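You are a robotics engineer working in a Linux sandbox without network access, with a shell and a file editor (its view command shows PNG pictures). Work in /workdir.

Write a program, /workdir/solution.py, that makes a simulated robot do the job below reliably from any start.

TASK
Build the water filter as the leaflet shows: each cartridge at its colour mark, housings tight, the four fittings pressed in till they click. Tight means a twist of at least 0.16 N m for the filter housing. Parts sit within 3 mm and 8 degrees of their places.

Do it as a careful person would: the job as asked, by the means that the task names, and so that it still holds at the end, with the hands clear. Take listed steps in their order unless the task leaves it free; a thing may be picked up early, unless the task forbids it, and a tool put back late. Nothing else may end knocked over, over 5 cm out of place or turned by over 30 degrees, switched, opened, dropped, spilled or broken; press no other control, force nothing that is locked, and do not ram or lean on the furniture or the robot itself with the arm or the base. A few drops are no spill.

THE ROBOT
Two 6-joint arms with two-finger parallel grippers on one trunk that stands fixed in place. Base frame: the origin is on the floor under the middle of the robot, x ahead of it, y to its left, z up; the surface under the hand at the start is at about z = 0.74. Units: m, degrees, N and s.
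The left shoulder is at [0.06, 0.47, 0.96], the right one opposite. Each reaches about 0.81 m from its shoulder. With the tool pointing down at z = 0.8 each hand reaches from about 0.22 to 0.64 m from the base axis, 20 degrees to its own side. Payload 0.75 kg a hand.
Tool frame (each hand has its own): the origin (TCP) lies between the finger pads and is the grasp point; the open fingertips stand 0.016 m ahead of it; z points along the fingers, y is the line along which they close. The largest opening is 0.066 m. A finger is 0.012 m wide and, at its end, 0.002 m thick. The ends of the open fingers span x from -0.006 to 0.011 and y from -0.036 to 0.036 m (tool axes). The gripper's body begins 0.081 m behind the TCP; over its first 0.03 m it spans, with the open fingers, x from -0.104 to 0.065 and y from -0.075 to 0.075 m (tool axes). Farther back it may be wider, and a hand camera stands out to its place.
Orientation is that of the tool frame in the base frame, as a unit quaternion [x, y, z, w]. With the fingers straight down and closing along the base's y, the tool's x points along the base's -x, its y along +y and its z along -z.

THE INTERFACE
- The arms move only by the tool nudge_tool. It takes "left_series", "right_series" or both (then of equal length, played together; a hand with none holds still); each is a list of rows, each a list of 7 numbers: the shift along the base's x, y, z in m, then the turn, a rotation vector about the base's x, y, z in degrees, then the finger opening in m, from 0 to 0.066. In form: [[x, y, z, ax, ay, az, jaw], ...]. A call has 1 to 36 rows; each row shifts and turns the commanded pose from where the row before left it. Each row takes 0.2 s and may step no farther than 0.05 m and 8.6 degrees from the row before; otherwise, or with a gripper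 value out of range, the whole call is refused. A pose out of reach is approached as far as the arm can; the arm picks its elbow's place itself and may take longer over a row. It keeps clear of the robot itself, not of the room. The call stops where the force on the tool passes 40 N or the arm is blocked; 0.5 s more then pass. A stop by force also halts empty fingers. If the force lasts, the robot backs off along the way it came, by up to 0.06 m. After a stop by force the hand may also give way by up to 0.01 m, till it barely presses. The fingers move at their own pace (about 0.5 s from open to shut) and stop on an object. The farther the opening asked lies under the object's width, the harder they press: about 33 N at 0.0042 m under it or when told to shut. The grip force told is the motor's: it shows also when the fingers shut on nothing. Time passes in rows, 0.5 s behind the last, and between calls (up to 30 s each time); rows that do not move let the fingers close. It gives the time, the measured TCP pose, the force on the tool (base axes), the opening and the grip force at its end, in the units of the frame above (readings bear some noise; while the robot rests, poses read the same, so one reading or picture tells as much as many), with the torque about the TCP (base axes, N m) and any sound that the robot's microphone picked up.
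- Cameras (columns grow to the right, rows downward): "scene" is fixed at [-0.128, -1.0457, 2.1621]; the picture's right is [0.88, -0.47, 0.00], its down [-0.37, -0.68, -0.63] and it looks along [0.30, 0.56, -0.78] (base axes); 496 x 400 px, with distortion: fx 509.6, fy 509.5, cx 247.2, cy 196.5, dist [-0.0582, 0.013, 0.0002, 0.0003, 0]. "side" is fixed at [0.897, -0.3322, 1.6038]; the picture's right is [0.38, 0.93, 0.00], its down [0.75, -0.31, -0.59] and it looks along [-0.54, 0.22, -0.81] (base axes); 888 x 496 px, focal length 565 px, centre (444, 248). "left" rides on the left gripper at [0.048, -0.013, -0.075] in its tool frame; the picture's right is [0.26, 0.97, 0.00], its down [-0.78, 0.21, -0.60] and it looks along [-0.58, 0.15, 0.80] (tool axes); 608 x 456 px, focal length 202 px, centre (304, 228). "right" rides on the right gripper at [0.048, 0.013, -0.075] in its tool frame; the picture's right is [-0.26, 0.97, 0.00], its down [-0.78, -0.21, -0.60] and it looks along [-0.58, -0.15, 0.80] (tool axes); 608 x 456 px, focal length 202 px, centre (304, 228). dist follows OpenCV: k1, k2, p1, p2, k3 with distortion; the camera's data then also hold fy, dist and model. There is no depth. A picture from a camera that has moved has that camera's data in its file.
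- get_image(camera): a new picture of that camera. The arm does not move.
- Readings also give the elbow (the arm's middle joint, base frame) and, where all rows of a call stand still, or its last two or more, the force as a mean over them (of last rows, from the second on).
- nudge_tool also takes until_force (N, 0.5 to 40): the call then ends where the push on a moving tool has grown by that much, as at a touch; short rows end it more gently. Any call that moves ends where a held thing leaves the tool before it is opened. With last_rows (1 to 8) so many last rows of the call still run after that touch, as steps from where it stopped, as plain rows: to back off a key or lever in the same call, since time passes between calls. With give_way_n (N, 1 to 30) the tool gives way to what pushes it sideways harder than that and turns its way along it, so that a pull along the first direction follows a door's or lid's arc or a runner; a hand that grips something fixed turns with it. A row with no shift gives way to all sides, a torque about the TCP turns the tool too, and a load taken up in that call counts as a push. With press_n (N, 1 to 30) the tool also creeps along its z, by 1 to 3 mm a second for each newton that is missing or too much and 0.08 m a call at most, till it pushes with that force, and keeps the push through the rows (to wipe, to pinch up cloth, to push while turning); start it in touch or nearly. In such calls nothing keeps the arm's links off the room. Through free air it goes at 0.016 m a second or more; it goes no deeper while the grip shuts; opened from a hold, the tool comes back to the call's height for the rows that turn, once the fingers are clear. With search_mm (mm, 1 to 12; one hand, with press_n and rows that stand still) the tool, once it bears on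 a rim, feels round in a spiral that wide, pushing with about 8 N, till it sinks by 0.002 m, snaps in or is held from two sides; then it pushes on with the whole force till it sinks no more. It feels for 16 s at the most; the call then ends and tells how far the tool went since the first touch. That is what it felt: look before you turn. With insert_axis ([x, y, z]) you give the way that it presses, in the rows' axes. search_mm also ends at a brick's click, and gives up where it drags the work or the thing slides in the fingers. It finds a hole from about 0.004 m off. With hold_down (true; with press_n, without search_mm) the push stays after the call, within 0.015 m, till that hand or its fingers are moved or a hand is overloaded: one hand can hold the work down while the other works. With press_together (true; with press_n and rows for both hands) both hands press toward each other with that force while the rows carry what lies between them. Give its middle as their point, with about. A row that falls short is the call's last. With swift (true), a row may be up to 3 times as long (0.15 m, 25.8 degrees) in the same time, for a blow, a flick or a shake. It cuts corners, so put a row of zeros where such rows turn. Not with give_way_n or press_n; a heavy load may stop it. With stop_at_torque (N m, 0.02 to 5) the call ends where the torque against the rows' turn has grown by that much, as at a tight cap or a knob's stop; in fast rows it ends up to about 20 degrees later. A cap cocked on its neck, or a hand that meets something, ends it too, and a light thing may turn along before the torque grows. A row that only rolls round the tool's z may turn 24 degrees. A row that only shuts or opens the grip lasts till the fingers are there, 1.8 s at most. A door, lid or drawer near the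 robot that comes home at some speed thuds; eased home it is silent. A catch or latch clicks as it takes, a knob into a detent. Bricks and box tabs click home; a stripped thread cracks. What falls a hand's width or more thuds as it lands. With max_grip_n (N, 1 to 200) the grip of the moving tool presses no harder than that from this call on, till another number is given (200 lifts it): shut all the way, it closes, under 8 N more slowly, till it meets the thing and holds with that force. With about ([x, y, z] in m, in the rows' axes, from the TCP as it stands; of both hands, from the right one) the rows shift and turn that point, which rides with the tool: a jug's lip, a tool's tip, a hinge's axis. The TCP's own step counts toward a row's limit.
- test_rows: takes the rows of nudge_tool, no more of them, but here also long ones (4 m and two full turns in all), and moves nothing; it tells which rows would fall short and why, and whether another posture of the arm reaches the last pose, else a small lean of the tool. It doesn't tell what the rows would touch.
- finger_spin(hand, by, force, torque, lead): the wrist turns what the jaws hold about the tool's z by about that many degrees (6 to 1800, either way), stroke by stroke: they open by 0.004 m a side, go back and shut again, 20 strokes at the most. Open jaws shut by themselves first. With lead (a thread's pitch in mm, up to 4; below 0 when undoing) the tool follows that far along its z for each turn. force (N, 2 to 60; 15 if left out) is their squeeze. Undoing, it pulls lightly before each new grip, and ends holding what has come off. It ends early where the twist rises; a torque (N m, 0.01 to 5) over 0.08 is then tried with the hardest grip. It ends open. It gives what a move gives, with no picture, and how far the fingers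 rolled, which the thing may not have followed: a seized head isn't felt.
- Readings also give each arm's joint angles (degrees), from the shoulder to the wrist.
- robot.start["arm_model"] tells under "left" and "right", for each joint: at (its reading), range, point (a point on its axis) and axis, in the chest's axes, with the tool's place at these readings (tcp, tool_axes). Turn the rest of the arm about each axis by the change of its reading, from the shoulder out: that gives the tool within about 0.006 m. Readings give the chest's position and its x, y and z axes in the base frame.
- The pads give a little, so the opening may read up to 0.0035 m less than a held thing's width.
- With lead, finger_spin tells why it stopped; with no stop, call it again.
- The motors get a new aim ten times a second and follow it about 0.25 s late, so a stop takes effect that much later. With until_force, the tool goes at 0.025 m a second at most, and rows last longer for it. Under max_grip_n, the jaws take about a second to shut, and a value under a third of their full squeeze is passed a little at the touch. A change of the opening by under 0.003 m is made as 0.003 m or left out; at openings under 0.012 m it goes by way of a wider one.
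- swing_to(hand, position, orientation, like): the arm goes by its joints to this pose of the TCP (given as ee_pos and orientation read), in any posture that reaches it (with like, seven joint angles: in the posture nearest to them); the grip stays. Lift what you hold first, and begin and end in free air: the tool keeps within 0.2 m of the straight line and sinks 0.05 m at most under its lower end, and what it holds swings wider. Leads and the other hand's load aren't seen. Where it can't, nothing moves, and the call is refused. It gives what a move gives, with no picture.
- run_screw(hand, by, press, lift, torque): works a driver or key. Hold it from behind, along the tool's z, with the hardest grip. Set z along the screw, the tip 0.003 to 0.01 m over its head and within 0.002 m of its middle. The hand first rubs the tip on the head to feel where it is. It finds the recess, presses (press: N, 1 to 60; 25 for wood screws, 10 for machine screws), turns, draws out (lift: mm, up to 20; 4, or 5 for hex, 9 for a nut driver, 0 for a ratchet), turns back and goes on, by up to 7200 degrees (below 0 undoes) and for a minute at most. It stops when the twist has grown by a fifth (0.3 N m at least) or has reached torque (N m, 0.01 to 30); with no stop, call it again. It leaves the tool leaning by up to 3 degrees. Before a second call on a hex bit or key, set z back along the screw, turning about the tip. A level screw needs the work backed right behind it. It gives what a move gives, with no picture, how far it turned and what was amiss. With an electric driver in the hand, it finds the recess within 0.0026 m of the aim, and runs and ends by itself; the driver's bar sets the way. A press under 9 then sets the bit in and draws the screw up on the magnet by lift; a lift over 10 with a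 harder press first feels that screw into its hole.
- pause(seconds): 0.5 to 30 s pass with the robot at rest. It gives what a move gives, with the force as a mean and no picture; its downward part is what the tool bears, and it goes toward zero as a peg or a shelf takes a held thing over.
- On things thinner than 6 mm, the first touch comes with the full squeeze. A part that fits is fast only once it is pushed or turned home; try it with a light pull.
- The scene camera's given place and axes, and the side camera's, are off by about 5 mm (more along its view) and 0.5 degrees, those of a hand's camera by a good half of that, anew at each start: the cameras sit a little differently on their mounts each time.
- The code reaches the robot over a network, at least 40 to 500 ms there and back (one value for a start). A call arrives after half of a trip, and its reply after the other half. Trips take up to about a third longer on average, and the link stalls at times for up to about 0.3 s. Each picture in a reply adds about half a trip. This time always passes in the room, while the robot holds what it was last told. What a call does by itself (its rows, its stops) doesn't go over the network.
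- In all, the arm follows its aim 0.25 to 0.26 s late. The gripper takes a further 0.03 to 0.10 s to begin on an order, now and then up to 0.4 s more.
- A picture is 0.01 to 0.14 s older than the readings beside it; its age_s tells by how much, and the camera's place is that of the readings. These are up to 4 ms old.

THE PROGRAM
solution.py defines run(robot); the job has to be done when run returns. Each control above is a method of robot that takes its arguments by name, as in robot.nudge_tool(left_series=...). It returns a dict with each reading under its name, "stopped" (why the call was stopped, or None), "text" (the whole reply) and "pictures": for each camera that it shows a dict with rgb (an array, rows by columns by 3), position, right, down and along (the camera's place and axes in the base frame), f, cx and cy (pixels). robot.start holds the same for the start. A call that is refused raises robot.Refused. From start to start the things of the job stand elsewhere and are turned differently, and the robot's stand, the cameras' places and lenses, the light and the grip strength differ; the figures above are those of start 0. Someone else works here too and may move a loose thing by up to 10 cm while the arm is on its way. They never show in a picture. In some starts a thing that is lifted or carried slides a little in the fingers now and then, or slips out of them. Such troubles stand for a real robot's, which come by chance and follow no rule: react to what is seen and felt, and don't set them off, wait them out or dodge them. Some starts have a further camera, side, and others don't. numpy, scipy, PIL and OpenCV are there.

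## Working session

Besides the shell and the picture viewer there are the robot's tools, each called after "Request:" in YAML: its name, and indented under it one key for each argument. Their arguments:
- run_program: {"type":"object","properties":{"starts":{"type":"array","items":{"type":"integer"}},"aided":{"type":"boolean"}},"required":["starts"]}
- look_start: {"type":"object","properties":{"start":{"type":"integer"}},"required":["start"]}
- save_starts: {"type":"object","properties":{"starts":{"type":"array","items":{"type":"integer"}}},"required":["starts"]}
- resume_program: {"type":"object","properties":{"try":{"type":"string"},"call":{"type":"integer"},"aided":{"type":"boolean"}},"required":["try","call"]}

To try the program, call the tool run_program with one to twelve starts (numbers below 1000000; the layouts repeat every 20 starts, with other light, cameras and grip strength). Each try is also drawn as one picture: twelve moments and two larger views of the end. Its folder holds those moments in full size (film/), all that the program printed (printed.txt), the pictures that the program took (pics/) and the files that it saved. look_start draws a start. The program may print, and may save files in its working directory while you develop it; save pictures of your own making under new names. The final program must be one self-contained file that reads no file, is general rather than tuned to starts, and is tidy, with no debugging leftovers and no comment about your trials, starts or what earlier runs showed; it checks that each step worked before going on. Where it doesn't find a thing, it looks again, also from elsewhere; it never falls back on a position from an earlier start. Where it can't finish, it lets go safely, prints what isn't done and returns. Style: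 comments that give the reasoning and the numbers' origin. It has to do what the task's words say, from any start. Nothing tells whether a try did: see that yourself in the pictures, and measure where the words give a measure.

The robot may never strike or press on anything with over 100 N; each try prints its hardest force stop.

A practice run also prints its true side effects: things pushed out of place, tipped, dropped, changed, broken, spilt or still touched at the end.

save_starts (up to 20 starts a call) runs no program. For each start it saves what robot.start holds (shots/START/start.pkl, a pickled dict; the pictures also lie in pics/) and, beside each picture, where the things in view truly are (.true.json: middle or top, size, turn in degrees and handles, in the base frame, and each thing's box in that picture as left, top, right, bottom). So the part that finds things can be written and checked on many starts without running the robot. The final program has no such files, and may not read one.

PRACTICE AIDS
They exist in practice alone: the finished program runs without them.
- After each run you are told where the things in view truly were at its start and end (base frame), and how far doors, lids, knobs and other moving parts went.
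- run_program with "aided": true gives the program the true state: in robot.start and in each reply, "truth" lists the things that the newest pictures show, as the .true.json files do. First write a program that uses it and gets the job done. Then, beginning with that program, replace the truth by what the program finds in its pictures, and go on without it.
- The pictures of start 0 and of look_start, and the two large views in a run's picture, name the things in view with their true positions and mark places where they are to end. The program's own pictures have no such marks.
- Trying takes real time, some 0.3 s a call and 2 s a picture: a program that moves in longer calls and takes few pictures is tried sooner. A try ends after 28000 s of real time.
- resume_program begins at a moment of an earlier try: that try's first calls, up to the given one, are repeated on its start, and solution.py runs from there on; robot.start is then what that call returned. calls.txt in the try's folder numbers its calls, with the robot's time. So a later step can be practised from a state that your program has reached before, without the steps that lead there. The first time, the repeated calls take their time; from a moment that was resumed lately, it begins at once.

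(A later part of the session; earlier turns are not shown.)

```bash
cd /workdir && cat src/e_arm.py src/f_plan.py src/g_sight.py src/i_job.py
```

```text
# ------------------------------------------------------------------ the arms
SIDES = {'left': 1, 'right': -1}
# The hand cameras in their tool frames, as the readings have them.
MOUNTS = {'left': axes((0.2569, 0.9664, -0.0005), (-0.7753, 0.2058, -0.597), (-0.5769, 0.1538, 0.8022), (48.5, -13.0, -74.0)),
          'right': axes((-0.256, 0.9667, -0.0005), (-0.7754, -0.2055, -0.5971), (-0.5773, -0.1525, 0.8022), (48.1, 12.8, -74.6))}
# What may be wrong in the readings, as standard deviations: six joint zeros, the camera's place and turn on
# its mount, the shoulder's place (with the first guess of the board's) and its tilt.
ERRORS = np.r_[np.array([2, 1, 1, 3, 2.5, 3]) * DEG, [4] * 3, [0.3 * DEG] * 3, 12, 12, 5, [0.6 * DEG] * 2]
# What that model leaves unexplained in one picture's camera pose.
JITTER = np.diag(np.r_[[0.35] * 3, [0.07 * DEG] * 3] ** 2)
# From readings at rest: each joint hangs behind its aim by so much per mm of gravity's lever, and friction holds
# it back by its play whichever way it moves. On top of that every move ends with a random scatter.
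DROOP = np.array([0, 2.26, 2.0, 2.35, 1.8, -1.1]) * DEG / 1000
PLAY = np.array([0.27, 0.7, 0.44, 0.12, 0.1, 0.28]) * DEG
SCATTER = np.diag(np.r_[[0.6] * 3, [0.14 * DEG] * 3] ** 2)
# Torque per lag of each joint, from the force readings when pressing on the board (N m per degree).
STIFFNESS = np.array([0.75, 4.6, 4.0, 0.18, 1.15, 0.18]) / DEG
# Edges of a finger's outline in the tool frame, y counted from its inner face: two ends and the outward direction.
FINGER_EDGES = np.array([[(7.4, 0.06, 16.31), (1.0, -0.12, 15.91), (0, -0.3, 1)],
                         [(-2.6, 0.29, 12.75), (-15.48, 3.82, -23.72), (-1, -1, 0)],
                         [(9.06, 3.79, 12.51), (14.97, 16.24, -16.5), (1, 0.3, 0.3)]])


class Arm:
    """One arm: its calibration against the board, and motion that allows for the joints' friction."""

    def __init__(self, robot, name, world):
        self.robot, self.name, self.world, self.stand = robot, name, world, world.stand
        point = np.array(robot.start['arm_model'][name]['point'][1])
        self.shoulder = shift(np.round(1000 * (point + robot.start['chest position'])))
        self.errors, self.spread = np.zeros(len(ERRORS)), np.diag(ERRORS ** 2)
        self.sights, self.finger_sights = [], []
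        self.take(robot.start)
        self.lead = np.r_[np.zeros(6), PLAY]                            # learnt offsets and plays
        self.lead_spread = np.diag(np.r_[[0.03 * DEG] * 6, 0.2 * PLAY] ** 2)
        self.jaw, self.part = OPEN, None
        self.reset_aim()

    # -- where things truly are
    def base(self, errors=None):
        errors = self.errors if errors is None else errors
        return self.stand @ self.shoulder @ shift(errors[12:15]) @ turn(np.r_[errors[15:17], 0])

    def tool(self, q=None):
        return self.base() @ forward((self.q if q is None else q) + self.errors[:6])

    def mount(self, errors=None):
        return moved(MOUNTS[self.name], (self.errors if errors is None else errors)[6:12])

    def camera(self, q, errors):
        return self.base(errors) @ forward(q + errors[:6]) @ self.mount(errors)

    def joints(self, tool):
        return wrap(inverse(invert(self.base()) @ tool) - self.errors[:6])

    def clearance(self, tools, jaw, without, limit):
        """The room round hand and forearm. A fingertip may come nearer to the ground than to other things."""
        centres, radii = hand_balls(tools, jaw, SIDES[self.name])
        elbow, wrist, _ = links(np.nan_to_num(inverse(invert(self.base()) @ tools)))
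        forearm = place(wrist)[:, None] + np.array([0.2, 0.4, 0.6])[:, None] * place(elbow - wrist)[:, None]
        centres, radii = np.concatenate([centres, carry(self.base(), forearm)], 1), np.r_[radii, 45, 45, 45]
        low = self.world.ground(centres[:, radii < 3]) - radii[radii < 3]
        return np.where(low.min(1) > 0.7, self.world.distance(centres, radii, without, limit, ground=3).min(1), low.min(1))

    def camera_slope(self, q):
        pose = self.camera(q, self.errors)
        nudges = np.diag(ERRORS * 1e-3)
        return pose, np.array([difference(self.camera(q, self.errors + d), pose) / d.sum() for d in nudges]).T

    def look(self):
        """A picture whose camera is placed by the fixed edges in it; it also refines the calibration."""
        picture = self.robot.get_image(camera=self.name)['pictures'][self.name]
        q = inverse(invert(self.shoulder) @ camera_pose(picture) @ invert(MOUNTS[self.name]))
        pose, slope = self.camera_slope(q)
        view = View(picture, pose)
        centres, radii = hand_balls(pose @ invert(self.mount()), self.width)
        view.fingers = centres[:2 * len(FINGER)], radii[:2 * len(FINGER)]
        spread = slope @ self.spread @ slope.T + JITTER
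        doubt = view.focal[0] * np.sqrt(np.trace(spread[3:, 3:]) + np.trace(spread[:3, :3]) / 200 ** 2)    # pixels
        stages = [(40, (5, 3, 2), 6000), (12, (3, 2, 1.5), 500), (5, (1.5, 1), 0)]
        information, share = register(view, self.world, spread, stages[0 if doubt > 6 else 1 if doubt > 2 else 2:])
        view.share = share
        if share > 0.3:
            # Neighbouring edge points share their errors, so they count for half.
            weight = np.linalg.inv(np.linalg.inv(information / 2 + 1e-9 * np.eye(6)) + JITTER)
            self.sights.append((q, view.pose, weight, slope))
            self.calibrate()
        else:
            view.move(pose)
        view.tool = view.pose @ invert(self.mount())
        return view

    def sight_fingers(self, view):
        """Finds the camera's place on its mount from the outline of the empty fingers."""
        share = np.linspace(0, 1, 9)[:, None]
        points, along, outward = (np.vstack(column) for column in zip(*[
            ((a + (b - a) * share + self.width / 2 * Y) * flip, (b - a + 0 * share) * flip, (out + 0 * share) * flip)
            for a, b, out in FINGER_EDGES for flip in ((1, 1, 1), (1, -1, 1))]))
        kept, view.pose = view.pose, self.mount()
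        spread = self.spread[6:12, 6:12] + JITTER
        for span, widths, tries in ((30, (4, 2), 3000), (6, (2, 1), 0), (4, (1,), 0)):
            pixels, normal, gain = view.across(points, along, outward)
            steps, colours = profiles(view.image, pixels, normal, span)
            grey = np.sqrt(colours.mean(2))
            dark = np.roll(grey, 5, axis=1) < 0.55
            found, weight = peaks(steps, dark * 2 * gaussian_filter1d(grey, 1.5, axis=1, order=1) / 0.03)
            jacobian = -np.c_[gain, np.cross(points - view.eye, gain)]
            _, x, information, matched = align(found, weight, jacobian, difference(self.mount(), view.pose),
                                               spread, widths, tries)
            view.pose = moved(view.pose, x)
        if matched.mean() > 0.5:
            self.finger_sights.append((difference(view.pose, MOUNTS[self.name]), information / 2))
            self.calibrate()
        view.pose = kept
        return matched.mean()

    def calibrate(self):
        """Fits the errors to all sights; one that disagrees with the rest loses its weight."""
        self.sights = self.sights[:12] + self.sights[12:][-40:]
        q, poses, weights, slopes = (np.array(column) for column in zip(*self.sights))
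        for step in range(4):
            information, pull = np.diag(ERRORS ** -2.0), -self.errors / ERRORS ** 2
            for mount, weight in self.finger_sights:
                information[6:12, 6:12] += weight
                pull[6:12] += weight @ (mount - self.errors[6:12])
            miss = difference(poses, self.camera(q, self.errors))
            trust = 1 / (1 + min(step, 1) * np.einsum('ni,nij,nj->n', miss, weights, miss) / 25)
            weighted = np.swapaxes(slopes, 1, 2) @ weights * trust[:, None, None]
            self.spread = np.linalg.inv(information + (weighted @ slopes).sum(0))
            self.errors = self.errors + self.spread @ (pull + np.einsum('nij,nj->i', weighted, miss))

    # -- motion
    def take(self, reply):
        """Keeps this arm's readings."""
        pose = shift(1000 * np.array(reply[self.name + '_ee_pos']))
        pose[:3, :3] = Rotation.from_quat(reply[self.name + '_orientation']).as_matrix()
        self.q = inverse(invert(self.shoulder) @ pose)
        self.width = 1000 * reply[self.name + '_grip_width']
        self.force = spin(self.stand, np.array(reply.get(self.name + '_mean force', reply[self.name + '_contact_force'])))
        self.reply = reply

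    @staticmethod
    def lead_terms(q, way):
        """The droop, and what the plays are multiplied by. The shoulder's friction grows with its load."""
        elbow, wrist, tool = (pose[..., :3, :] for pose in links(q))
        hand = place(tool) - place(wrist)
        levers = np.stack([np.cross(axis, lever)[..., 2] for axis, lever in (
            (Z, hand), (elbow[..., 1], place(wrist)), (elbow[..., 1], place(wrist) - place(elbow)),
            (elbow[..., 2], hand), (wrist[..., 1], hand), (tool[..., 2], 100 * tool[..., 0]))], -1)
        return DROOP * levers, way * np.where(np.arange(6) == 1, 0.15 + np.abs(levers) / 590, 1)

    def aim_for(self, q, way):
        droop, friction = self.lead_terms(q, way)
        return q + droop + self.lead[:6] + friction * self.lead[6:]

    def reset_aim(self):
        """Rows only add to the robot's commanded pose; this makes it known without moving the arm."""
        self.aim = forward(self.aim_for(self.q, 0))
        pose = self.shoulder @ self.aim
        self.take(self.robot.swing_to(hand=self.name, position=(place(pose) / 1000).tolist(),
                                      orientation=Rotation.from_matrix(pose[:3, :3]).as_quat().tolist(),
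                                      like=self.reply[self.name + '_joint angles']))

    def send(self, aims, **options):
        """Commands these joint aims, one a row. Gives why the robot stopped, or None."""
        rows, units = [], np.repeat([1000, DEG], 3)
        for pose in forward(np.array(aims)):
            step = difference(pose, self.aim)
            for goal in between(self.aim, pose, int(max(norm(step[:3]) / 49, norm(step[3:]) / (8.5 * DEG))) + 1):
                row = (difference(goal, self.aim) / units).round(4)     # as the robot will round it
                rows.append([*row.tolist(), round(self.jaw / 1000, 4)])
                self.aim = moved(self.aim, row * units)
        for k in range(0, len(rows), 36):
            self.take(self.robot.nudge_tool(**{self.name + '_series': rows[k:k + 36]}, **options))
            stopped = self.reply['stopped'] or next((key for key in self.reply if 'out of reach' in key), None)
            if stopped:
                self.reset_aim()
                return stopped
        return None

    def follow(self, path, pace=1.0, rest=3, free=True, bend=0, **options):
        """Runs through joint positions at so much of the top speed. Each aim leads its joint by the friction."""
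        path = np.vstack([self.q, path])
        poses = forward(path)
        steps = difference(poses[1:], poses[:-1])
        cost = np.max([norm(steps[:, :3]) / 42, norm(steps[:, 3:]) / (7.5 * DEG),
                       np.abs(np.diff(path, axis=0)).max(1) / (10 * DEG)], axis=0) / pace + 1e-6
        clock = np.r_[0, np.cumsum(cost)]
        # The waist overshoots after a sudden stop, so the speed falls off over the last rows.
        for count in range(1, 999):
            speed = np.minimum(np.minimum((np.arange(count) + 1) / 2, 1), 0.07 * 2.0 ** np.minimum(np.arange(count)[::-1], 9) / pace)
            if speed.sum() >= clock[-1]:
                break
        marks = np.r_[0, np.cumsum(speed)] / speed.sum() * clock[-1]
        path = np.stack([np.interp(marks, clock, joint) for joint in path.T], -1)
        ways, reach, turned = [np.zeros(6)], path[0], path[0]
        for q in path[1:]:
            going = np.abs(q - reach) > 0.03 * DEG
            ways.append(np.where(going, np.sign(q - reach), ways[-1]))
            turned = np.where(ways[-1] == ways[-2], turned, reach)
            reach = np.where(going, q, reach)
        ways[0] = ways[1]                                              # the first row only takes up the play
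        aims = self.aim_for(path, np.array(ways)) + bend
        stopped = self.send([*aims] + [aims[-1]] * rest, **options)
        if free and rest >= 2 and not stopped:
            self.learn_lead(ways[-1], np.abs(reach - turned) > 0.8 * DEG)
        return stopped

    def learn_lead(self, way, went):
        """A Kalman step for the joints that have moved clearly one way."""
        scatter = np.linalg.inv(jacobian(self.q))[went]
        terms = np.c_[np.eye(6), np.diag(self.lead_terms(self.q, way)[1])][went]
        surprise = wrap(inverse(self.aim) - self.aim_for(self.q, way))[went]
        self.lead_spread[:6, :6] += (0.008 * DEG) ** 2 * np.eye(6)
        doubt = np.linalg.inv(terms @ self.lead_spread @ terms.T + scatter @ SCATTER @ scatter.T
                              + (0.04 * DEG) ** 2 * np.eye(went.sum()))
        if surprise @ doubt @ surprise < 40:                            # else the hand has touched something
            gain = self.lead_spread @ terms.T @ doubt
            self.lead = self.lead + gain @ surprise
            self.lead_spread = self.lead_spread - gain @ terms @ self.lead_spread

    def line(self, tool, pace=0.3, **options):
        """Moves the tool straight to a pose."""
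        step = difference(tool, self.tool())
        count = int(max(norm(step[:3]) / 5, norm(step[3:]) / (3 * DEG))) + 1
        return self.follow(self.joints(between(self.tool(), tool, count)), pace, **options)

    def settle(self, tool, within):
        """Moves again while the scatter leaves a miss."""
        for _ in range(6):
            if norm(place(tool) - place(self.tool())) > within:
                self.line(tool, rest=2)

    def relax(self):
        """Takes away what the aims push with."""
        self.send([self.aim_for(self.q, 0)] * 2)

    def bend(self, force, point, twist=(0, 0, 0)):
        """How far the aims must lead the joints for the hand to push with this force (N) at this point."""
        moment = np.cross(point - place(self.tool()), force) / 1000 + twist
        wrench = spin(invert(self.base()), np.array([force / 1000, moment])).ravel()
        return wrench @ jacobian(self.q) / STIFFNESS

    def grip(self, jaw, **options):
        self.jaw = float(np.clip(jaw, 0, OPEN))
        return self.send([inverse(self.aim)], **options)
# ------------------------------------------------------------------ planning
class Trouble(Exception):
    """A step did not work."""


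class Spot:
    """A pose for a part. It goes there straight down from lift above; the last depth of that is a fit."""

    def __init__(self, pose, lift=25.0, depth=0.0, cost=0.0):
        self.pose, self.lift, self.depth, self.cost = pose, lift, depth, cost


def hand_cost(world, arm, tools, jaw, back, lift, without):
    """What speaks against tool poses that are also backed off along the fingers and lifted; inf if one cannot be."""
    shape = tools.shape[:-2]
    tools, jaw, back = tools.reshape(-1, 4, 4), np.broadcast_to(jaw, shape).ravel(), np.broadcast_to(back, shape).ravel()
    cost = np.full(len(tools), np.inf)
    left = np.nonzero(tools[:, 2, 2] < 0.1)[0]
    if len(left):
        left = left[slack(arm.joints(tools[left])) > 0]
    if len(left):
        retreat = shift(-back[left, None] * Z)
        q = arm.joints(np.stack([tools[left], tools[left] @ retreat, shift(lift * Z) @ tools[left]]))
        room, swing = slack(q).min(0), np.nan_to_num(np.abs(q - q[0])).max((0, 2))
        cost[left] = np.where((room > 0) & (swing < 45 * DEG), (6 / (np.maximum(room, 0) / DEG + 4)) ** 2 + swing ** 2, np.inf)
        cost[left] += 0.5 * (1 + tools[left, 2, 2]) + 0.05 * q[0, :, 5] ** 2
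    for share in (0, 0.3, 0.65, 1):
        left = np.nonzero(np.isfinite(cost))[0]
        if len(left):
            gap = arm.clearance(tools[left] @ shift(-share * back[left, None] * Z), jaw[left], without, 10)
            cost[left] += np.where(gap > 1, (1 if share == 0 else 0.3) * (5 / (np.maximum(gap, 1) + 1)) ** 2, np.inf)
    return cost.reshape(shape)


def grasp_costs(world, arm, part, spot):
    kind = part.kind
    tools = spot.pose @ kind.grasps
    return kind.cost[:, None] / 2 + hand_cost(world, arm, tools, kind.jaw[:, None], kind.back[:, None], spot.lift, [part])


def resting(world, shape, poses):
    """These poses, lowered till the shape touches the table, the board or the manifold."""
    points = carry(poses, shape.feet)
    floor = np.where(slab(points, MANIFOLD, 24.5, np.inf) < 0, DECK, np.where(slab(points, BOARD, 0, np.inf) < 0, 0, TABLE))
    return shift((floor - points[..., 2]).max(-1)[..., None] * Z) @ poses


def stopovers(world, part, rng):
    """Endless free places on the board where a part can be left, to be taken anew."""
    kind = part.kind
    rests = [rest for rest in kind.rests if rest[1] is not None]
    for _ in range(20000):
        yaw = turn(Z, rng.uniform(0, 2 * np.pi))
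        if kind.holders and (not rests or rng.random() < 0.3):
            x, y, top = kind.holders[rng.integers(len(kind.holders))]
            spot = Spot(shift((x, y, 0)) @ yaw, top + 12, top, 2)
            points = carry(spot.pose, kind.shape.skin)
            points = points[points[:, 2] > top + 10]
        else:
            attitude, cost = rests[rng.integers(len(rests))]
            at = rng.uniform(np.array(BOARD[0]) + 40, np.array(BOARD[1]) - 40)
            pose = resting(world, kind.shape, shift((*at, 0)) @ yaw @ attitude @ shift(-kind.shape.middle))
            spot, points = Spot(pose, cost=cost), carry(pose, kind.shape.skin)
            if slab(points, MANIFOLD, 24.5, np.inf).min() < 15 or slab(points, BOARD, 0, np.inf).max() > -15:
                continue
        if world.distance(points, without=[part], ground=50).min() > 8:
            yield spot


def route(world, arms, part, start, goal, known=()):
    """The cheapest chain of transfers to the goal, as a list of (arm, grasp row, spot).

    Stopovers are drawn till a chain is good enough; what counts as good grows with their number.
    """
    def table(spot):
        return np.concatenate([grasp_costs(world, arm, part, spot).min(1) for arm in arms])

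    spots, draws = [start, goal], chain(known, stopovers(world, part, world.rng))
    tables = [table(start), table(goal)]
    if not np.isfinite(tables).any(1).all():
        raise Trouble(f'no room to grasp the {part.kind.name}')
    hops = np.full((2, 2), (tables[0] + tables[1]).min())
    while True:
        total, before = dijkstra(hops + [3 + spot.cost for spot in spots], indices=0, return_predecessors=True)
        if total[1] - goal.cost < 11 + 0.35 * len(spots):
            break
        spot = next(draws, None)
        if spot is None or len(spots) > 250:
            raise Trouble(f'no way to carry the {part.kind.name} to its place')
        spots.append(spot)
        tables.append(table(spot))
        hops = np.pad(hops, (0, 1))
        hops[-1] = hops[:, -1] = (np.array(tables) + tables[-1]).min(1)
    steps, at = [], 1
    while at:
        arm, row = divmod(np.argmin(tables[before[at]] + tables[at]), len(part.kind.grasps))
        steps.insert(0, (arms[arm], row, spots[at]))
        at = before[at]
    world.last = total[1], len(spots)
    return steps


def way(world, arm, goal, part=None):
    """Joint positions that take the hand, with the part it holds, to the goal: up as far as needed, over, down."""
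    raises = np.array([(0, -up, fold, 0, 0, 0) for up, fold in
                       ((0, 0), (5, 0), (10, 0), (10, 8), (17, 2), (20, 14), (27, 4), (36, 22), (45, 10))]) * DEG
    best = None
    for first, last in sorted(product(raises, raises), key=lambda pair: -pair[0][1] - pair[1][1]):
        corners = [arm.q, np.clip(arm.q + first, LOW, HIGH), np.clip(goal + last, LOW, HIGH), goal]
        path = np.vstack([arm.q] + [np.linspace(a, b, int(np.abs(b - a) @ LEVERS / 22) + 2)[1:]
                                    for a, b in zip(corners, corners[1:])])
        tools = arm.tool(path)
        gap = arm.clearance(tools, arm.width if part else arm.jaw, [part], 22)
        if part:
            points = carry(tools @ invert(arm.tool()) @ part.pose, part.shape.skin[::3])
            gap = np.minimum(gap, world.distance(points, without=[part], limit=22).min(1))
        # Fast moves stray by some millimetres and cut corners, so the room asked for grows away from the ends.
        gone = np.r_[0, np.cumsum(np.abs(np.diff(path, axis=0)) @ LEVERS)]
        wanted = np.minimum(np.minimum(gap[0] + 0.15 * gone, gap[-1] + 0.15 * (gone[-1] - gone)) - 2, 20)
        lack = (wanted - gap).max()
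        if best is None or lack < best[0]:
            best = lack, gap.min() - min(gap[0], gap[-1], 3), path[1:]
        if lack <= 0:
            break
    if best[1] < -1:
        raise Trouble('no free way for the arm')
    return best[2], 1.0 if best[0] <= 0 else 0.4
# ------------------------------------------------------------- finding things
def find_board(views):
    """The robot's base in the work frame, to about 15 mm, and the share of all green that the board explains."""
    def level(x, y, z):
        return np.stack(np.broadcast_arrays(np.arange(*x, 5.0)[:, None], np.arange(*y, 5.0), z), -1)

    table, patch, green = level((0, 1000), (-900, 900), 740 - TABLE), level((-140, 350), (-500, 500), 0), 0
    for view in views:
        r, g, b = np.moveaxis(sample(cv2.GaussianBlur(view.image, (0, 0), 1), view.project(table)), -1, 0)
        green = green + np.float32(view.shows(table) & (g > 1.06 * r + 0.01) & (g > 1.1 * b + 0.01))
    fits = []
    for yaw in range(-20, 21):
        local = spin(turn(Z, -yaw * DEG), patch)
        bare = np.float32((slab(local, BOARD, 0, 1) < 0) & (slab(local, MANIFOLD, 24.5, 1) > 0))
        score = cv2.matchTemplate(green, cv2.GaussianBlur(bare, (0, 0), 2), cv2.TM_CCORR)
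        origin = table[np.unravel_index(score.argmax(), score.shape)] - patch[0, 0]
        fits.append((invert(shift(origin) @ turn(Z, yaw * DEG)), score.max() / max(green.sum(), 1) - 2e-4 * yaw ** 2))
    return max(fits, key=lambda fit: fit[1])
# ------------------------------------------------------------------- the job
PARK = np.array([0, -30, 115, 0, 80, 0]) * DEG
# The left hand's poses for the first look round (the right hand's are mirrored): place, then in degrees the
# heading away from the arm's own, the lean from upright, and the roll. They vary so as to calibrate the arm.
SURVEY = [((20, 150, 230), 0, 5, 0), ((60, 90, 190), 20, 30, 0), ((40, 120, 210), -20, 15, 70), ((110, 60, 190), -25, 45, 0),
          ((210, 230, 220), 0, 25, -50), ((200, 360, 220), 10, 20, 20), ((30, 420, 200), 20, 10, -30), ((-10, 290, 200), 0, 10, 0)]


def hand_pose(arm, at, heading, lean, roll):
    towards = np.array(at) - place(arm.base())
    heading = np.arctan2(towards[1], towards[0]) + heading * DEG
    return shift(at) @ turn(Z, heading) @ turn(Y, np.pi - lean * DEG) @ turn(Z, roll * DEG)
```

```bash
cd /workdir && cat dev/devx.py dev/xs.py dev/label.py dev/truthworld.py dev/peek.py dev/plantest.py; cat solution.py
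```

```text
"""Practice helpers."""
import re,sys,pickle,time,json,glob
sys.path.insert(0,'/workdir/dev')
import lib
from lib import *
np.set_printoptions(precision=2,suppress=True,linewidth=220)
class Rec:
    def __init__(s,robot,n=0):
        s._r=robot; s.start=robot.start; s.Refused=robot.Refused; s.f=open('rec.pkl','wb'); s.n=n; s.truth={}; s.t=0; s._d('start',{},robot.start)
    def _d(s,n,kw,r):
        r2=dict(r); r2['pictures']={k:{a:b for a,b in v.items() if a!='rgb'} for k,v in r.get('pictures',{}).items()}
        s.t=r.get('time',s.t); s.last=r
        pickle.dump((n,kw,r2,s.n),s.f); s.f.flush()
    def __getattr__(s,n):
        if n.startswith('_'): raise AttributeError(n)
        def call(**kw):
            r=getattr(s._r,n)(**kw); s.n+=1; s._d(n,kw,r); return r
        return call
    def __reduce__(s): return (int,(s.n,))
LOG=None
def log(*a):
    global LOG
    if LOG is None: LOG=open('log.txt','w')
    print(*a,file=LOG,flush=True)
def things(r):
    t=r['truth']; return t['things'] if isinstance(t,dict) else t
def true_stand(r):
    S={tuple(o['centre']) for o in things(r) if o['name']=='housing seal'}; assert len(S)==3
    c=np.mean(list(S),0)*1000; return shift([-c[0],-c[1],-751])
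def ori(az,tilt,roll=0,p=(0,0,0)):
    return shift(p)@turn(Z,az*DEG)@turn(Y,(180-tilt)*DEG)@turn(Z,roll*DEG)
def jmove(a,T,**kw):
    q=a.joints(T); assert np.isfinite(q).all(),'reach'
    return a.follow(np.linspace(a.q,q,30)[1:],**kw)
def heading(a,p): d=np.array(p)-place(a.base()); return np.arctan2(d[1],d[0])/DEG
def st(a,T=None):
    r=a.reply;h=a.name;s='#%d t%.0f %s '%(a.robot.n,r['time'],h[0])
    if T is not None: d=difference(a.tool(),T); s+='err %s %s '%(d[:3].round(1),(d[3:]/DEG).round(1))
    else: s+='at %s '%place(a.tool()).round(1)
    s+='lag%s F%s Tz%.2f w%.1f g%.0f'%(((inverse(a.aim)-a.aim_for(a.q,0))/DEG).round(1),a.force.round(0),r[h+'_wrist_torque'][2],a.width,r[h+'_finger_force'])
    s=re.sub(r' +',' ',s).replace('[ ','[').replace(' ]',']').replace('. ',' ').replace('.]',']')
    known=('stops so far','time','stopped','text','truth','pictures','chest')
    ex={k:v for k,v in r.items() if not k.startswith(('left_','right_')+known) and 'joints allow' not in k}
    return s+(' STOP '+r['stopped'] if r['stopped'] else '')+(' '+str(ex) if ex else '')
def save(R,name,obj): pickle.dump((R.n,obj),open('ck_%s.pkl'%name,'wb')); log('CHECKPOINT',name,R.n)
def tr(R,stand,*names):
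    return [(o['name'],carry(stand,np.array(o['centre'])*1000).round(1).tolist(),o['tilt'],o['yaw']) for o in things(R.last) if any(n in o['name'] for n in names)]
def park(a): a.follow(np.linspace(a.q,PARK,30)[1:])
def truths(R,stand): return [dict(o,p=carry(stand,np.array(o['centre'])*1000)) for o in things(R.last)] if 'truth' in R.last else []
def keep(R,v,name,stand):
    pickle.dump((name,v.pose,v.tool,(v.image*255+.5).astype(np.uint8),truths(R,stand),v.fingers),open('v_%03d_%s.pkl'%(R.n,name),'wb'))
def loadview(f):
    name,pose,tool,rgb,T,*more=pickle.load(open(f,'rb')); v=View(dict(rgb=rgb,f=202.5,cx=304,cy=228),pose); v.tool=tool; v.things=T; v.name=name; v.rgb=rgb
    c,r=hand_balls(tool,66); v.fingers=more[0] if more else (c[:2*len(FINGER)],r[:2*len(FINGER)])
    return v
def boot(robot):
    R=Rec(robot); stand,share=find_board([View(p,camera_pose(p)) for c,p in robot.start['pictures'].items() if c in ('scene','side')])
    W=World(stand); A={h:Arm(R,h,W) for h in SIDES}; ts=true_stand(robot.start); V=[]
    for h,a in A.items(): v=a.look(); f=a.sight_fingers(v); log(h,'share %.2f fing %.2f'%(v.share,f)); park(a)
    for h,a in A.items():
        s=SIDES[h]
        for p,az,tilt,roll in SURVEY:
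            for back in range(0,200,20):
                T=shift(-back*unit((np.array(p)*[1,s,1]-place(a.base()))*[1,1,0]))@hand_pose(a,np.array(p)*[1,s,1],az*s,tilt,roll*s)
                if slack(a.joints(T))>0: break
            else: log('skip',p); continue
            jmove(a,T); v=a.look(); f=a.sight_fingers(v); log(st(a,T),back,'share %.2f fing %.2f'%(v.share,f)); keep(R,v,'survey'+h[0],ts); V.append(v)
        park(a)
    return R,ts,W,A,V
def find(R,stand,name,near,src=None):
    c=[(carry(stand,np.array(o['centre'])*1000),o) for o in things(src or R.last) if name in o['name']]
    return min(c,key=lambda t:norm(t[0][:2]-np.array(near)[:2])) if c else (None,None)
def tell(R,stand,name,near):
    p,o=find(R,stand,name,near); return 'unseen' if p is None else '%s tilt %s yaw %s'%(p,o['tilt'],o['yaw'])
def hop(a,T,z=200):
    """up, across, down"""
    c=a.tool(); 
    if c[2,3]<z-5: a.line(shift((z-c[2,3])*Z)@c,pace=.8,rest=0)
    assert slack(a.joints(T))>-.1,(a.joints(T)/DEG)
    jmove(a,shift(max(0,z-T[2,3])*Z)@T); a.line(T,pace=.7)
def pick(a,T,jaw=66,force=200,z=200):
    a.jaw=jaw; hop(a,shift(35*Z)@T,z); a.settle(shift(35*Z)@T,1); a.line(T); a.settle(T,.7); log('at grasp',st(a,T))
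    a.grip(0,max_grip_n=force); log('shut',st(a,T))
def down(R,stand,a,T,depth,step,name,fmax=25):
    for d in np.arange(step,depth+.01,step):
        G=shift(-d*Z)@T; q=a.joints(G); way=np.sign(q-a.joints(shift(Z)@G))*(abs(q-a.joints(shift(Z)@G))>.01*DEG)
        s=a.send(np.array([a.aim_for(q,way)]*3)); a.way=way
        log(' d%.0f'%d,st(a,G),tell(R,stand,name,place(G)))
        if s or a.force[2]>fmax: break
def resume(robot,f):
    n,(W,A,*more)=pickle.load(open('/workdir/runs/'+f,'rb')); R=Rec(robot,n)
    for a in A.values():
        a.robot=R
        if a.aim.shape==(6,):
            a.lead=np.r_[np.zeros(6), PLAY]; a.lead_spread=np.diag(np.r_[[0.03 * DEG] * 6, 0.2 * PLAY] ** 2); a.part=None; a.reset_aim()
    return (R,W,A,*more)
def recs(run):
    f=open('/workdir/runs/%s/rec.pkl'%run,'rb');o=[]
    while True:
        try:o.append(pickle.load(f))
        except EOFError: return o
def readq(r,h):
    P=shift(1000*np.array(r[h+'_ee_pos']));P[:3,:3]=Rotation.from_quat(r[h+'_orientation']).as_matrix()
    return inverse(invert(shift([60,470*SIDES[h],960]))@P)
"""Rough skills for experiments."""
from label import *
from truthworld import goals
class Ex:
    def __init__(s,robot,run,ck='cal'):
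        if ck=='cal':
            s.R,W0,s.A,s.ts=resume(robot,run+'/ck_cal.pkl'); s.W=getworld(run); s.W.stand=W0.stand
            for a in s.A.values(): a.world=s.W; a.held=None
        else:
            s.R,s.W,s.A,s.ts=resume(robot,run+'/ck_%s.pkl'%ck)
            for p in s.W.parts: p.kind=ALL[p.kind.name]; p.shape=p.kind.shape
    def save(s,name): save(s.R,name,(s.W,s.A,s.ts))
    def part(s,kind,near=(0,0)): return min((p for p in s.W.parts if p.kind is kind and not p.fitted),key=lambda p:norm(p.middle[:2]-np.array(near)[:2]))
    def tell(s,part):
        c=[o for o in truths(s.R,s.ts) if kind_of(o) is part.kind]
        if not c: return 'unseen'
        o=min(c,key=lambda o:norm(o['p']-part.middle)); extra={k:v for k,v in o.items() if k not in ('name','centre','size','yaw','tilt','foot_top_z','box','p')}
        return 'T%s t%s y%s%s'%(str(o['p']).replace('.','').replace('  ',' '),o['tilt'],round(o['yaw']),extra or '')
    def say(s,tag,a,part=None,T=None):
        if part is not None and a.held is not None: part.pose=a.tool()@a.held
        t=st(a,T); t=t if s.verbose else re.sub(r'lag\[.*?\] ','',t)
        log(tag,t,*((s.tell(part),'tip',place(part.pose).round(1)) if part else ()))
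    verbose=False
    def travel(s,a,T,part=None):
        path,pace=way(s.W,a,a.joints(T),part); stop=a.follow(path,pace); assert not stop,stop
        if part: part.pose=a.tool()@a.held
    def park(s,a): s.travel(a,a.tool(PARK))
    def pic(s,a,name='x'): v=a.look(); keep(s.R,v,name,s.ts); return v
    def pick(s,a,part,goal,rows=None,force=200):
        k=part.kind; c=grasp_costs(s.W,a,part,Spot(part.pose)); tot=c.min(1)+grasp_costs(s.W,a,part,goal).min(1)+(0 if rows is None else np.where(rows,0,np.inf))
        row=tot.argmin(); assert np.isfinite(tot[row]); g=k.grasps[row,c[row].argmin()]; a.row=row
        log('pick',k.name,'cost %.1f'%tot[row],'grasp at',place(g),'lean %.0f'%(np.arccos(-g[2,2])/DEG),'cam','below' if g[2,0]<0 else 'above')
        a.jaw=k.jaw[row]; s.travel(a,part.pose@g@shift(-k.back[row]*Z)); v=s.pic(a,'pre')
        flat=abs(part.pose[2,2])>.999
        m,pose=plainfit(s.W,part,[v],doubt(shift(part.middle),part.pose,[.7,.7,.05],[.05,.05,.05 if flat else 1]),[(4,(2,1))]*2); log(' refit %.2f'%m,difference(pose,part.pose)[:3]); part.pose=pose
        T=part.pose@g; a.line(T); a.settle(T,1.2); a.grip(0,max_grip_n=force); s.say(' shut',a,part,T)
        held=invert(a.tool())@part.pose; a.held=shift(-carry(held,place(g))[1]*Y)@held
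        a.line(shift(30*Z)@a.tool()); s.say(' up',a,part)
    def above(s,a,part,goal,height,off=(0,0)):
        k=part.kind; tools=goal.pose@k.symmetry@invert(a.held); c=hand_cost(s.W,a,tools,k.jaw[a.row],k.back[a.row],goal.lift,[part]); assert np.isfinite(c.min())
        T=tools[c.argmin()]; s.travel(a,shift(goal.lift*Z)@T,part); s.pic(a,'above'); G=shift((*off,height))@T; a.line(G); s.say(' above',a,part,G); a.T=T; return T
    def go(s,a,part,G,force=0,tag='',pace=.15,rest=3):
        stop=a.line(G,pace,rest=rest,free=False,bend=a.bend(-force*Z,place(a.tool()@a.held) if a.held is not None else place(a.tool())))
        s.say(' go%s f%.0f'%(tag,force),a,part,G); return stop
    def release(s,a,part,jaw=None):
        a.relax(); a.grip(jaw or part.kind.jaw[a.row]); part.pose=a.tool()@a.held; a.held=None
        s.say(' open',a,part); a.line(a.tool()@shift(-part.kind.back[a.row]*Z)); s.say(' back',a,part)
    def builtin(s,a,part,rows=3,**kw):
        a.take(s.R.nudge_tool(**{a.name+'_series':[[0]*6+[a.jaw/1000]]*rows},**kw)); s.say(' builtin',a,part); a.reset_aim(); s.say(' reset',a,part)
    def inhand(s,a,part,v,shifts=(1,.4,1),turns=(6,4,1)):
        part.pose=v.tool@a.held; frame=v.tool@shift((3,0,13 if part.kind is SEAL else 5)); old=part.pose
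        m,pose=plainfit(s.W,part,[v],doubt(frame,part.pose,shifts,turns),[(20,(6,4,2)),(8,(3,2)),(4,(2,1))]); a.held=invert(v.tool)@pose; part.pose=pose
        log(' inhand %.2f'%m,'middle',part.middle.round(1),'tilt %.1f'%(np.arccos(pose[2,2])/DEG),'moved',(part.middle-carry(old,part.shape.middle)).round(1),s.tell(part))
    def seal(s,a,part,neck,lean=6,reach=3,pull=1.5):
        pinch=carry(invert(a.held),np.array([3,0,14.])); far=-unit(pinch*[1,1,0]); hinge=np.cross(Z,far)
        top=shift(neck+NECK_TOP*Z)@TURNS
        tools=top@invert(a.held); c=hand_cost(s.W,a,shift(2*Z)@tools,12,35,12,[part]); top=top[c.argmin()]
        def at(out,z,tilt): return top@shift(out*far+z*Z)@about(-26*far,hinge,tilt*DEG)@invert(a.held)
        s.travel(a,at(reach,14,lean),part); s.inhand(a,part,s.pic(a,'hover'),(.5,.3,.5),(2,2,1))
        s.go(a,part,at(reach,1.5,lean),tag='hook'); s.go(a,part,at(-pull,1,lean),tag='pull'); s.pic(a,'pulled'); s.go(a,part,at(-pull/2,-3,0),tag='down'); s.pic(a,'down')
        s.release(a,part); s.pic(a,'after'); s.say('end',a,part); part.pose=shift(neck+DECK*Z); part.fitted=True
"""True poses (truth + plain edge fit) for the survey runs, and labelled colours."""
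import sys;sys.path.insert(0,'/workdir/dev')
from crops import *
from truthworld import kind_of
def doubt(frame,pose,shifts,turns):
    s=np.zeros((6,6)); s[:3,:3]=s[3:,3:]=frame[:3,:3]; s[:3,3:]=np.cross(frame[:3,:3].T,place(pose)-place(frame)).T
    return s@np.diag(np.r_[shifts,np.array(turns)*DEG]**2)@s.T
def plainfit(W,part,V,spread,stages):
    prior=pose=part.pose
    for span,widths in stages:
        R=[]
        for v in V:
            p,al,out,col=part.shape.outline(carry(invert(pose),v.eye)); P=carry(pose,p); ok=v.sees(P,W,[part])
            if ok.sum()<5: continue
            pix,n,gain=v.across(P[ok],spin(pose,al[ok]),spin(pose,out[ok])); steps,c=profiles(v.image,pix,n,span)
            R.append((*peaks(steps,norm(2*gaussian_filter1d(np.sqrt(c),1.5,axis=1,order=1))/.05),np.c_[gain,np.cross(P[ok]-place(pose),gain)]))
        if not R: return 0,pose
        s,x,I,m=align(*map(np.concatenate,zip(*R)),difference(prior,pose),spread,widths); pose=moved(pose,x)
    return m.mean(),pose
def load(run):
    V=[loadview(f) for f in sorted(glob.glob(f'/workdir/runs/{run}/v_*survey*'))]
    T=list({(o['name'],tuple(o['centre'])):o for v in V for o in v.things if kind_of(o)}.values())
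    U=[]
    for o in T:
        if not any(u['name']==o['name'] and norm(u['p']-o['p'])<8 for u in U): U.append(o)
    return V,U
def trueworld(run):
    V,T=load(run); n,(W0,A,ts)=pickle.load(open(f'/workdir/runs/{run}/ck_cal.pkl','rb')); W=World(ts)
    for o in T:
        k=kind_of(o); o['p']=o['p']+[.45,-.45,0]
        part=Part(k,shift(o['p'])@turn(Z,o['yaw']*DEG)@turn(Y,o['tilt']*DEG)@shift(-k.shape.middle)); part.o=o
        if o['tilt'] in (0,180) or k is SPOUT: W.parts.append(part)
        o['part']=part
    for o in T:
        part=o['part'];k=part.kind
        if part in W.parts: continue
        near=sorted([v for v in V if v.sees(o['p'][None])[0]],key=lambda v:norm(v.eye-o['p']))[:4]
        C=[shift(o['p'])@turn(Z,y*DEG)@turn(Y,o['tilt']*DEG)@turn(Z,s*DEG)@shift(-k.shape.middle) for y in range(0,360,12) for s in ((90,-90) if k is ELBOW else (0,))]
        res=[]
        for c in C: part.pose=c; res.append(plainfit(W,part,near,doubt(shift(o['p']),c,[.4]*3,[.4,.4,6]),[(5,(2,1))]))
        res.sort(key=lambda t:-t[0]); part.pose=res[0][1]; m,part.pose=plainfit(W,part,near,doubt(shift(o['p']),part.pose,[.4]*3,[.4,.4,6]),[(3,(1,))]*2)
        print(run,k.name,o['tilt'],'%.2f'%m,end='; '); W.parts.append(part)
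    print(len(W.parts)); return [(p.kind.name,p.pose) for p in W.parts],ts
ALL={k.name:k for k in CARTRIDGES+[SEAL,PLUG,HOUSING,ELBOW,METER,WHEEL,SPOUT]}
def getworld(run):
    P,ts=pickle.load(open(f'/workdir/runs/{run}/true.pkl','rb')); W=World(ts); W.parts=[Part(ALL[n],p) for n,p in P]; return W
if __name__=='__main__':
    for run in sys.argv[1:]: pickle.dump(trueworld(run),open(f'/workdir/runs/{run}/true.pkl','wb'))
"""A world from the practice truth (yaw and tilt only, so lying parts need the convention found here)."""
from devx import *
KINDS={'seal':SEAL,'white':CARTRIDGES[0],'carbon':CARTRIDGES[1],'orange':CARTRIDGES[2],'plug':PLUG,'filter housing':HOUSING,'elbow':ELBOW,'meter':METER,'handwheel':WHEEL,'spout':SPOUT}
def kind_of(o): return next((k for n,k in KINDS.items() if n in o['name']),None)
def goals():
    G=[(SEAL,Spot(shift(n+(NECK_TOP-1)*Z),12,1)) for n in NECKS]+[(k,Spot(shift(n+36*Z),32,22)) for k,n in zip(CARTRIDGES,NECKS)]
    G+=[(PLUG,Spot(shift(n+108*Z),22,12)) for n in NECKS]+[(HOUSING,Spot(shift(n+39*Z),100,14)) for n in NECKS]
    G+=[(ELBOW,Spot(shift((*SOCKETS['elbow'],31.6))@TURNS[12],26,16)),(METER,Spot(shift((*SOCKETS['meter'],31.6)),26,16)),
        (WHEEL,Spot(shift((*SOCKETS['wheel'],40)),23,13)),(SPOUT,Spot(shift((*SOCKETS['spout'],31))@TURNS[18],26,16))]
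    return G
"""peek.py RUN x,y,z radius [name filter]: crops round a point from the kept views."""
import sys;sys.path.insert(0,'/workdir/dev')
from devx import *
def crop(v,p,r,size=360):
    c=v.project(p); d=norm(p-v.eye); z=unit(p-v.eye); x=unit(np.cross(v.pose[:3,1],z)); y=np.cross(z,x); g=np.linspace(-r,r,size)
    P=p+g[None,:,None]*x+g[:,None,None]*y; im=cv2.remap(v.rgb,v.project(P).astype(np.float32),None,cv2.INTER_CUBIC)
    return np.ascontiguousarray(im[...,::-1]),lambda Q:((((Q-v.eye)*(d/dot(Q-v.eye,z))[...,None])@np.c_[x,y])/r+1)*(size-1)/2
def sheet(ims,cols=4,out='/tmp/p.png'):
    ims=list(ims); cols=min(cols,len(ims)); ims+=[0*ims[0]]*(-len(ims)%cols); cv2.imwrite(out,np.vstack([np.hstack(ims[k:k+cols]) for k in range(0,len(ims),cols)]))
if __name__=='__main__':
    ims=[]
    for f in sorted(glob.glob(sys.argv[1]+'/v_*'+(sys.argv[4] if len(sys.argv)>4 else '')+'*')):
        v=loadview(f); p=place(v.tool)+v.tool[:3,2]*15 if sys.argv[2]=='t' else np.array(eval(sys.argv[2]),float)
        im,_=crop(v,p,float(sys.argv[3])); cv2.putText(im,f.split('/v_')[1][:-4],(3,14),0,.5,(0,255,255)); ims.append(im)
    sheet(ims)
from label import *
from truthworld import goals
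def test(run):
    W=getworld(run); n,(W0,A,ts)=pickle.load(open(f'/workdir/runs/{run}/ck_cal.pkl','rb'))
    arms=list(A.values())
    for a in arms: a.world=W
    G=goals(); out=[]; t0=time.time()
    order=[0,1,2,4,3,5,6,7,8,10,9,11,12,13,14,15]
    free={k:sorted([p for p in W.parts if p.kind is k],key=lambda p:-p.middle[1]) for k in ALL.values()}
    assign=[free[k].pop(0) for k,_ in G]
    for i in order:
        k,goal=G[i]; part=assign[i]
        try:
            steps=route(W,arms,part,Spot(part.pose,28 if k is SPOUT else 25),goal)
            d=''.join(a.name[0].upper()+('h' if s.depth and s is not goal else '' if s is goal else '%d'%round(np.arccos(np.clip(s.pose[2,2],-1,1))/DEG)) for a,r,s in steps)
            out.append('%s:%s %.0f%s'%(k.name[:3],d,W.last[0],'/%d'%W.last[1] if W.last[1]>2 else ''))
        except Trouble as e: out.append('%s:FAIL(%s)'%(k.name[:3],str(e)[:8]))
        part.pose=goal.pose
    print(run[4:],'%.0fs'%(time.time()-t0),' '.join(out),flush=True)
for run in sys.argv[1:]: test(run)
import sys; sys.path.insert(0,'/workdir/dev')
from xs import *
def run(robot):
    x=Ex(robot,'024_start7','hturned'); a=x.A['left']; x.verbose=False
    part=x.part(HOUSING,(190,115)); n=NECKS[0]
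    def turnby(ang,dz=0,pace=.8,**kw):
        T=a.tool(); k=int(abs(ang)/3)+1; P=about(n,Z,np.linspace(0,ang*DEG,k+1)[1:])@shift(np.linspace(0,dz,k+1)[1:,None]*Z)@T
        a.follow(a.joints(P),pace,free=False,**kw); return P[-1]
    for stroke in range(4):
        a.relax(); a.grip(66); a.held=None; T=turnby(130-(a.q[5]/DEG*-1)); a.settle(T,1); a.grip(0); x.say('regrip',a,part); x.save('h%d'%stroke)
        for k in range(9):
            T=turnby(-30,-.3,pace=.5); e=difference(a.tool(),T)[5]/DEG
            if k%3==2 or e>.8: x.say(' turned e%.1f'%e,a,part)
            if e>1.2: break
        if e>1.2: break
    x.save('tight')
    for k in range(10):
        a.send([inverse(a.aim)+np.eye(6)[5]*DEG*1]*3); x.say(' more q5 %.1f lag %.2f'%(a.q[5]/DEG,(inverse(a.aim)-a.q)[5]/DEG),a,part)
```

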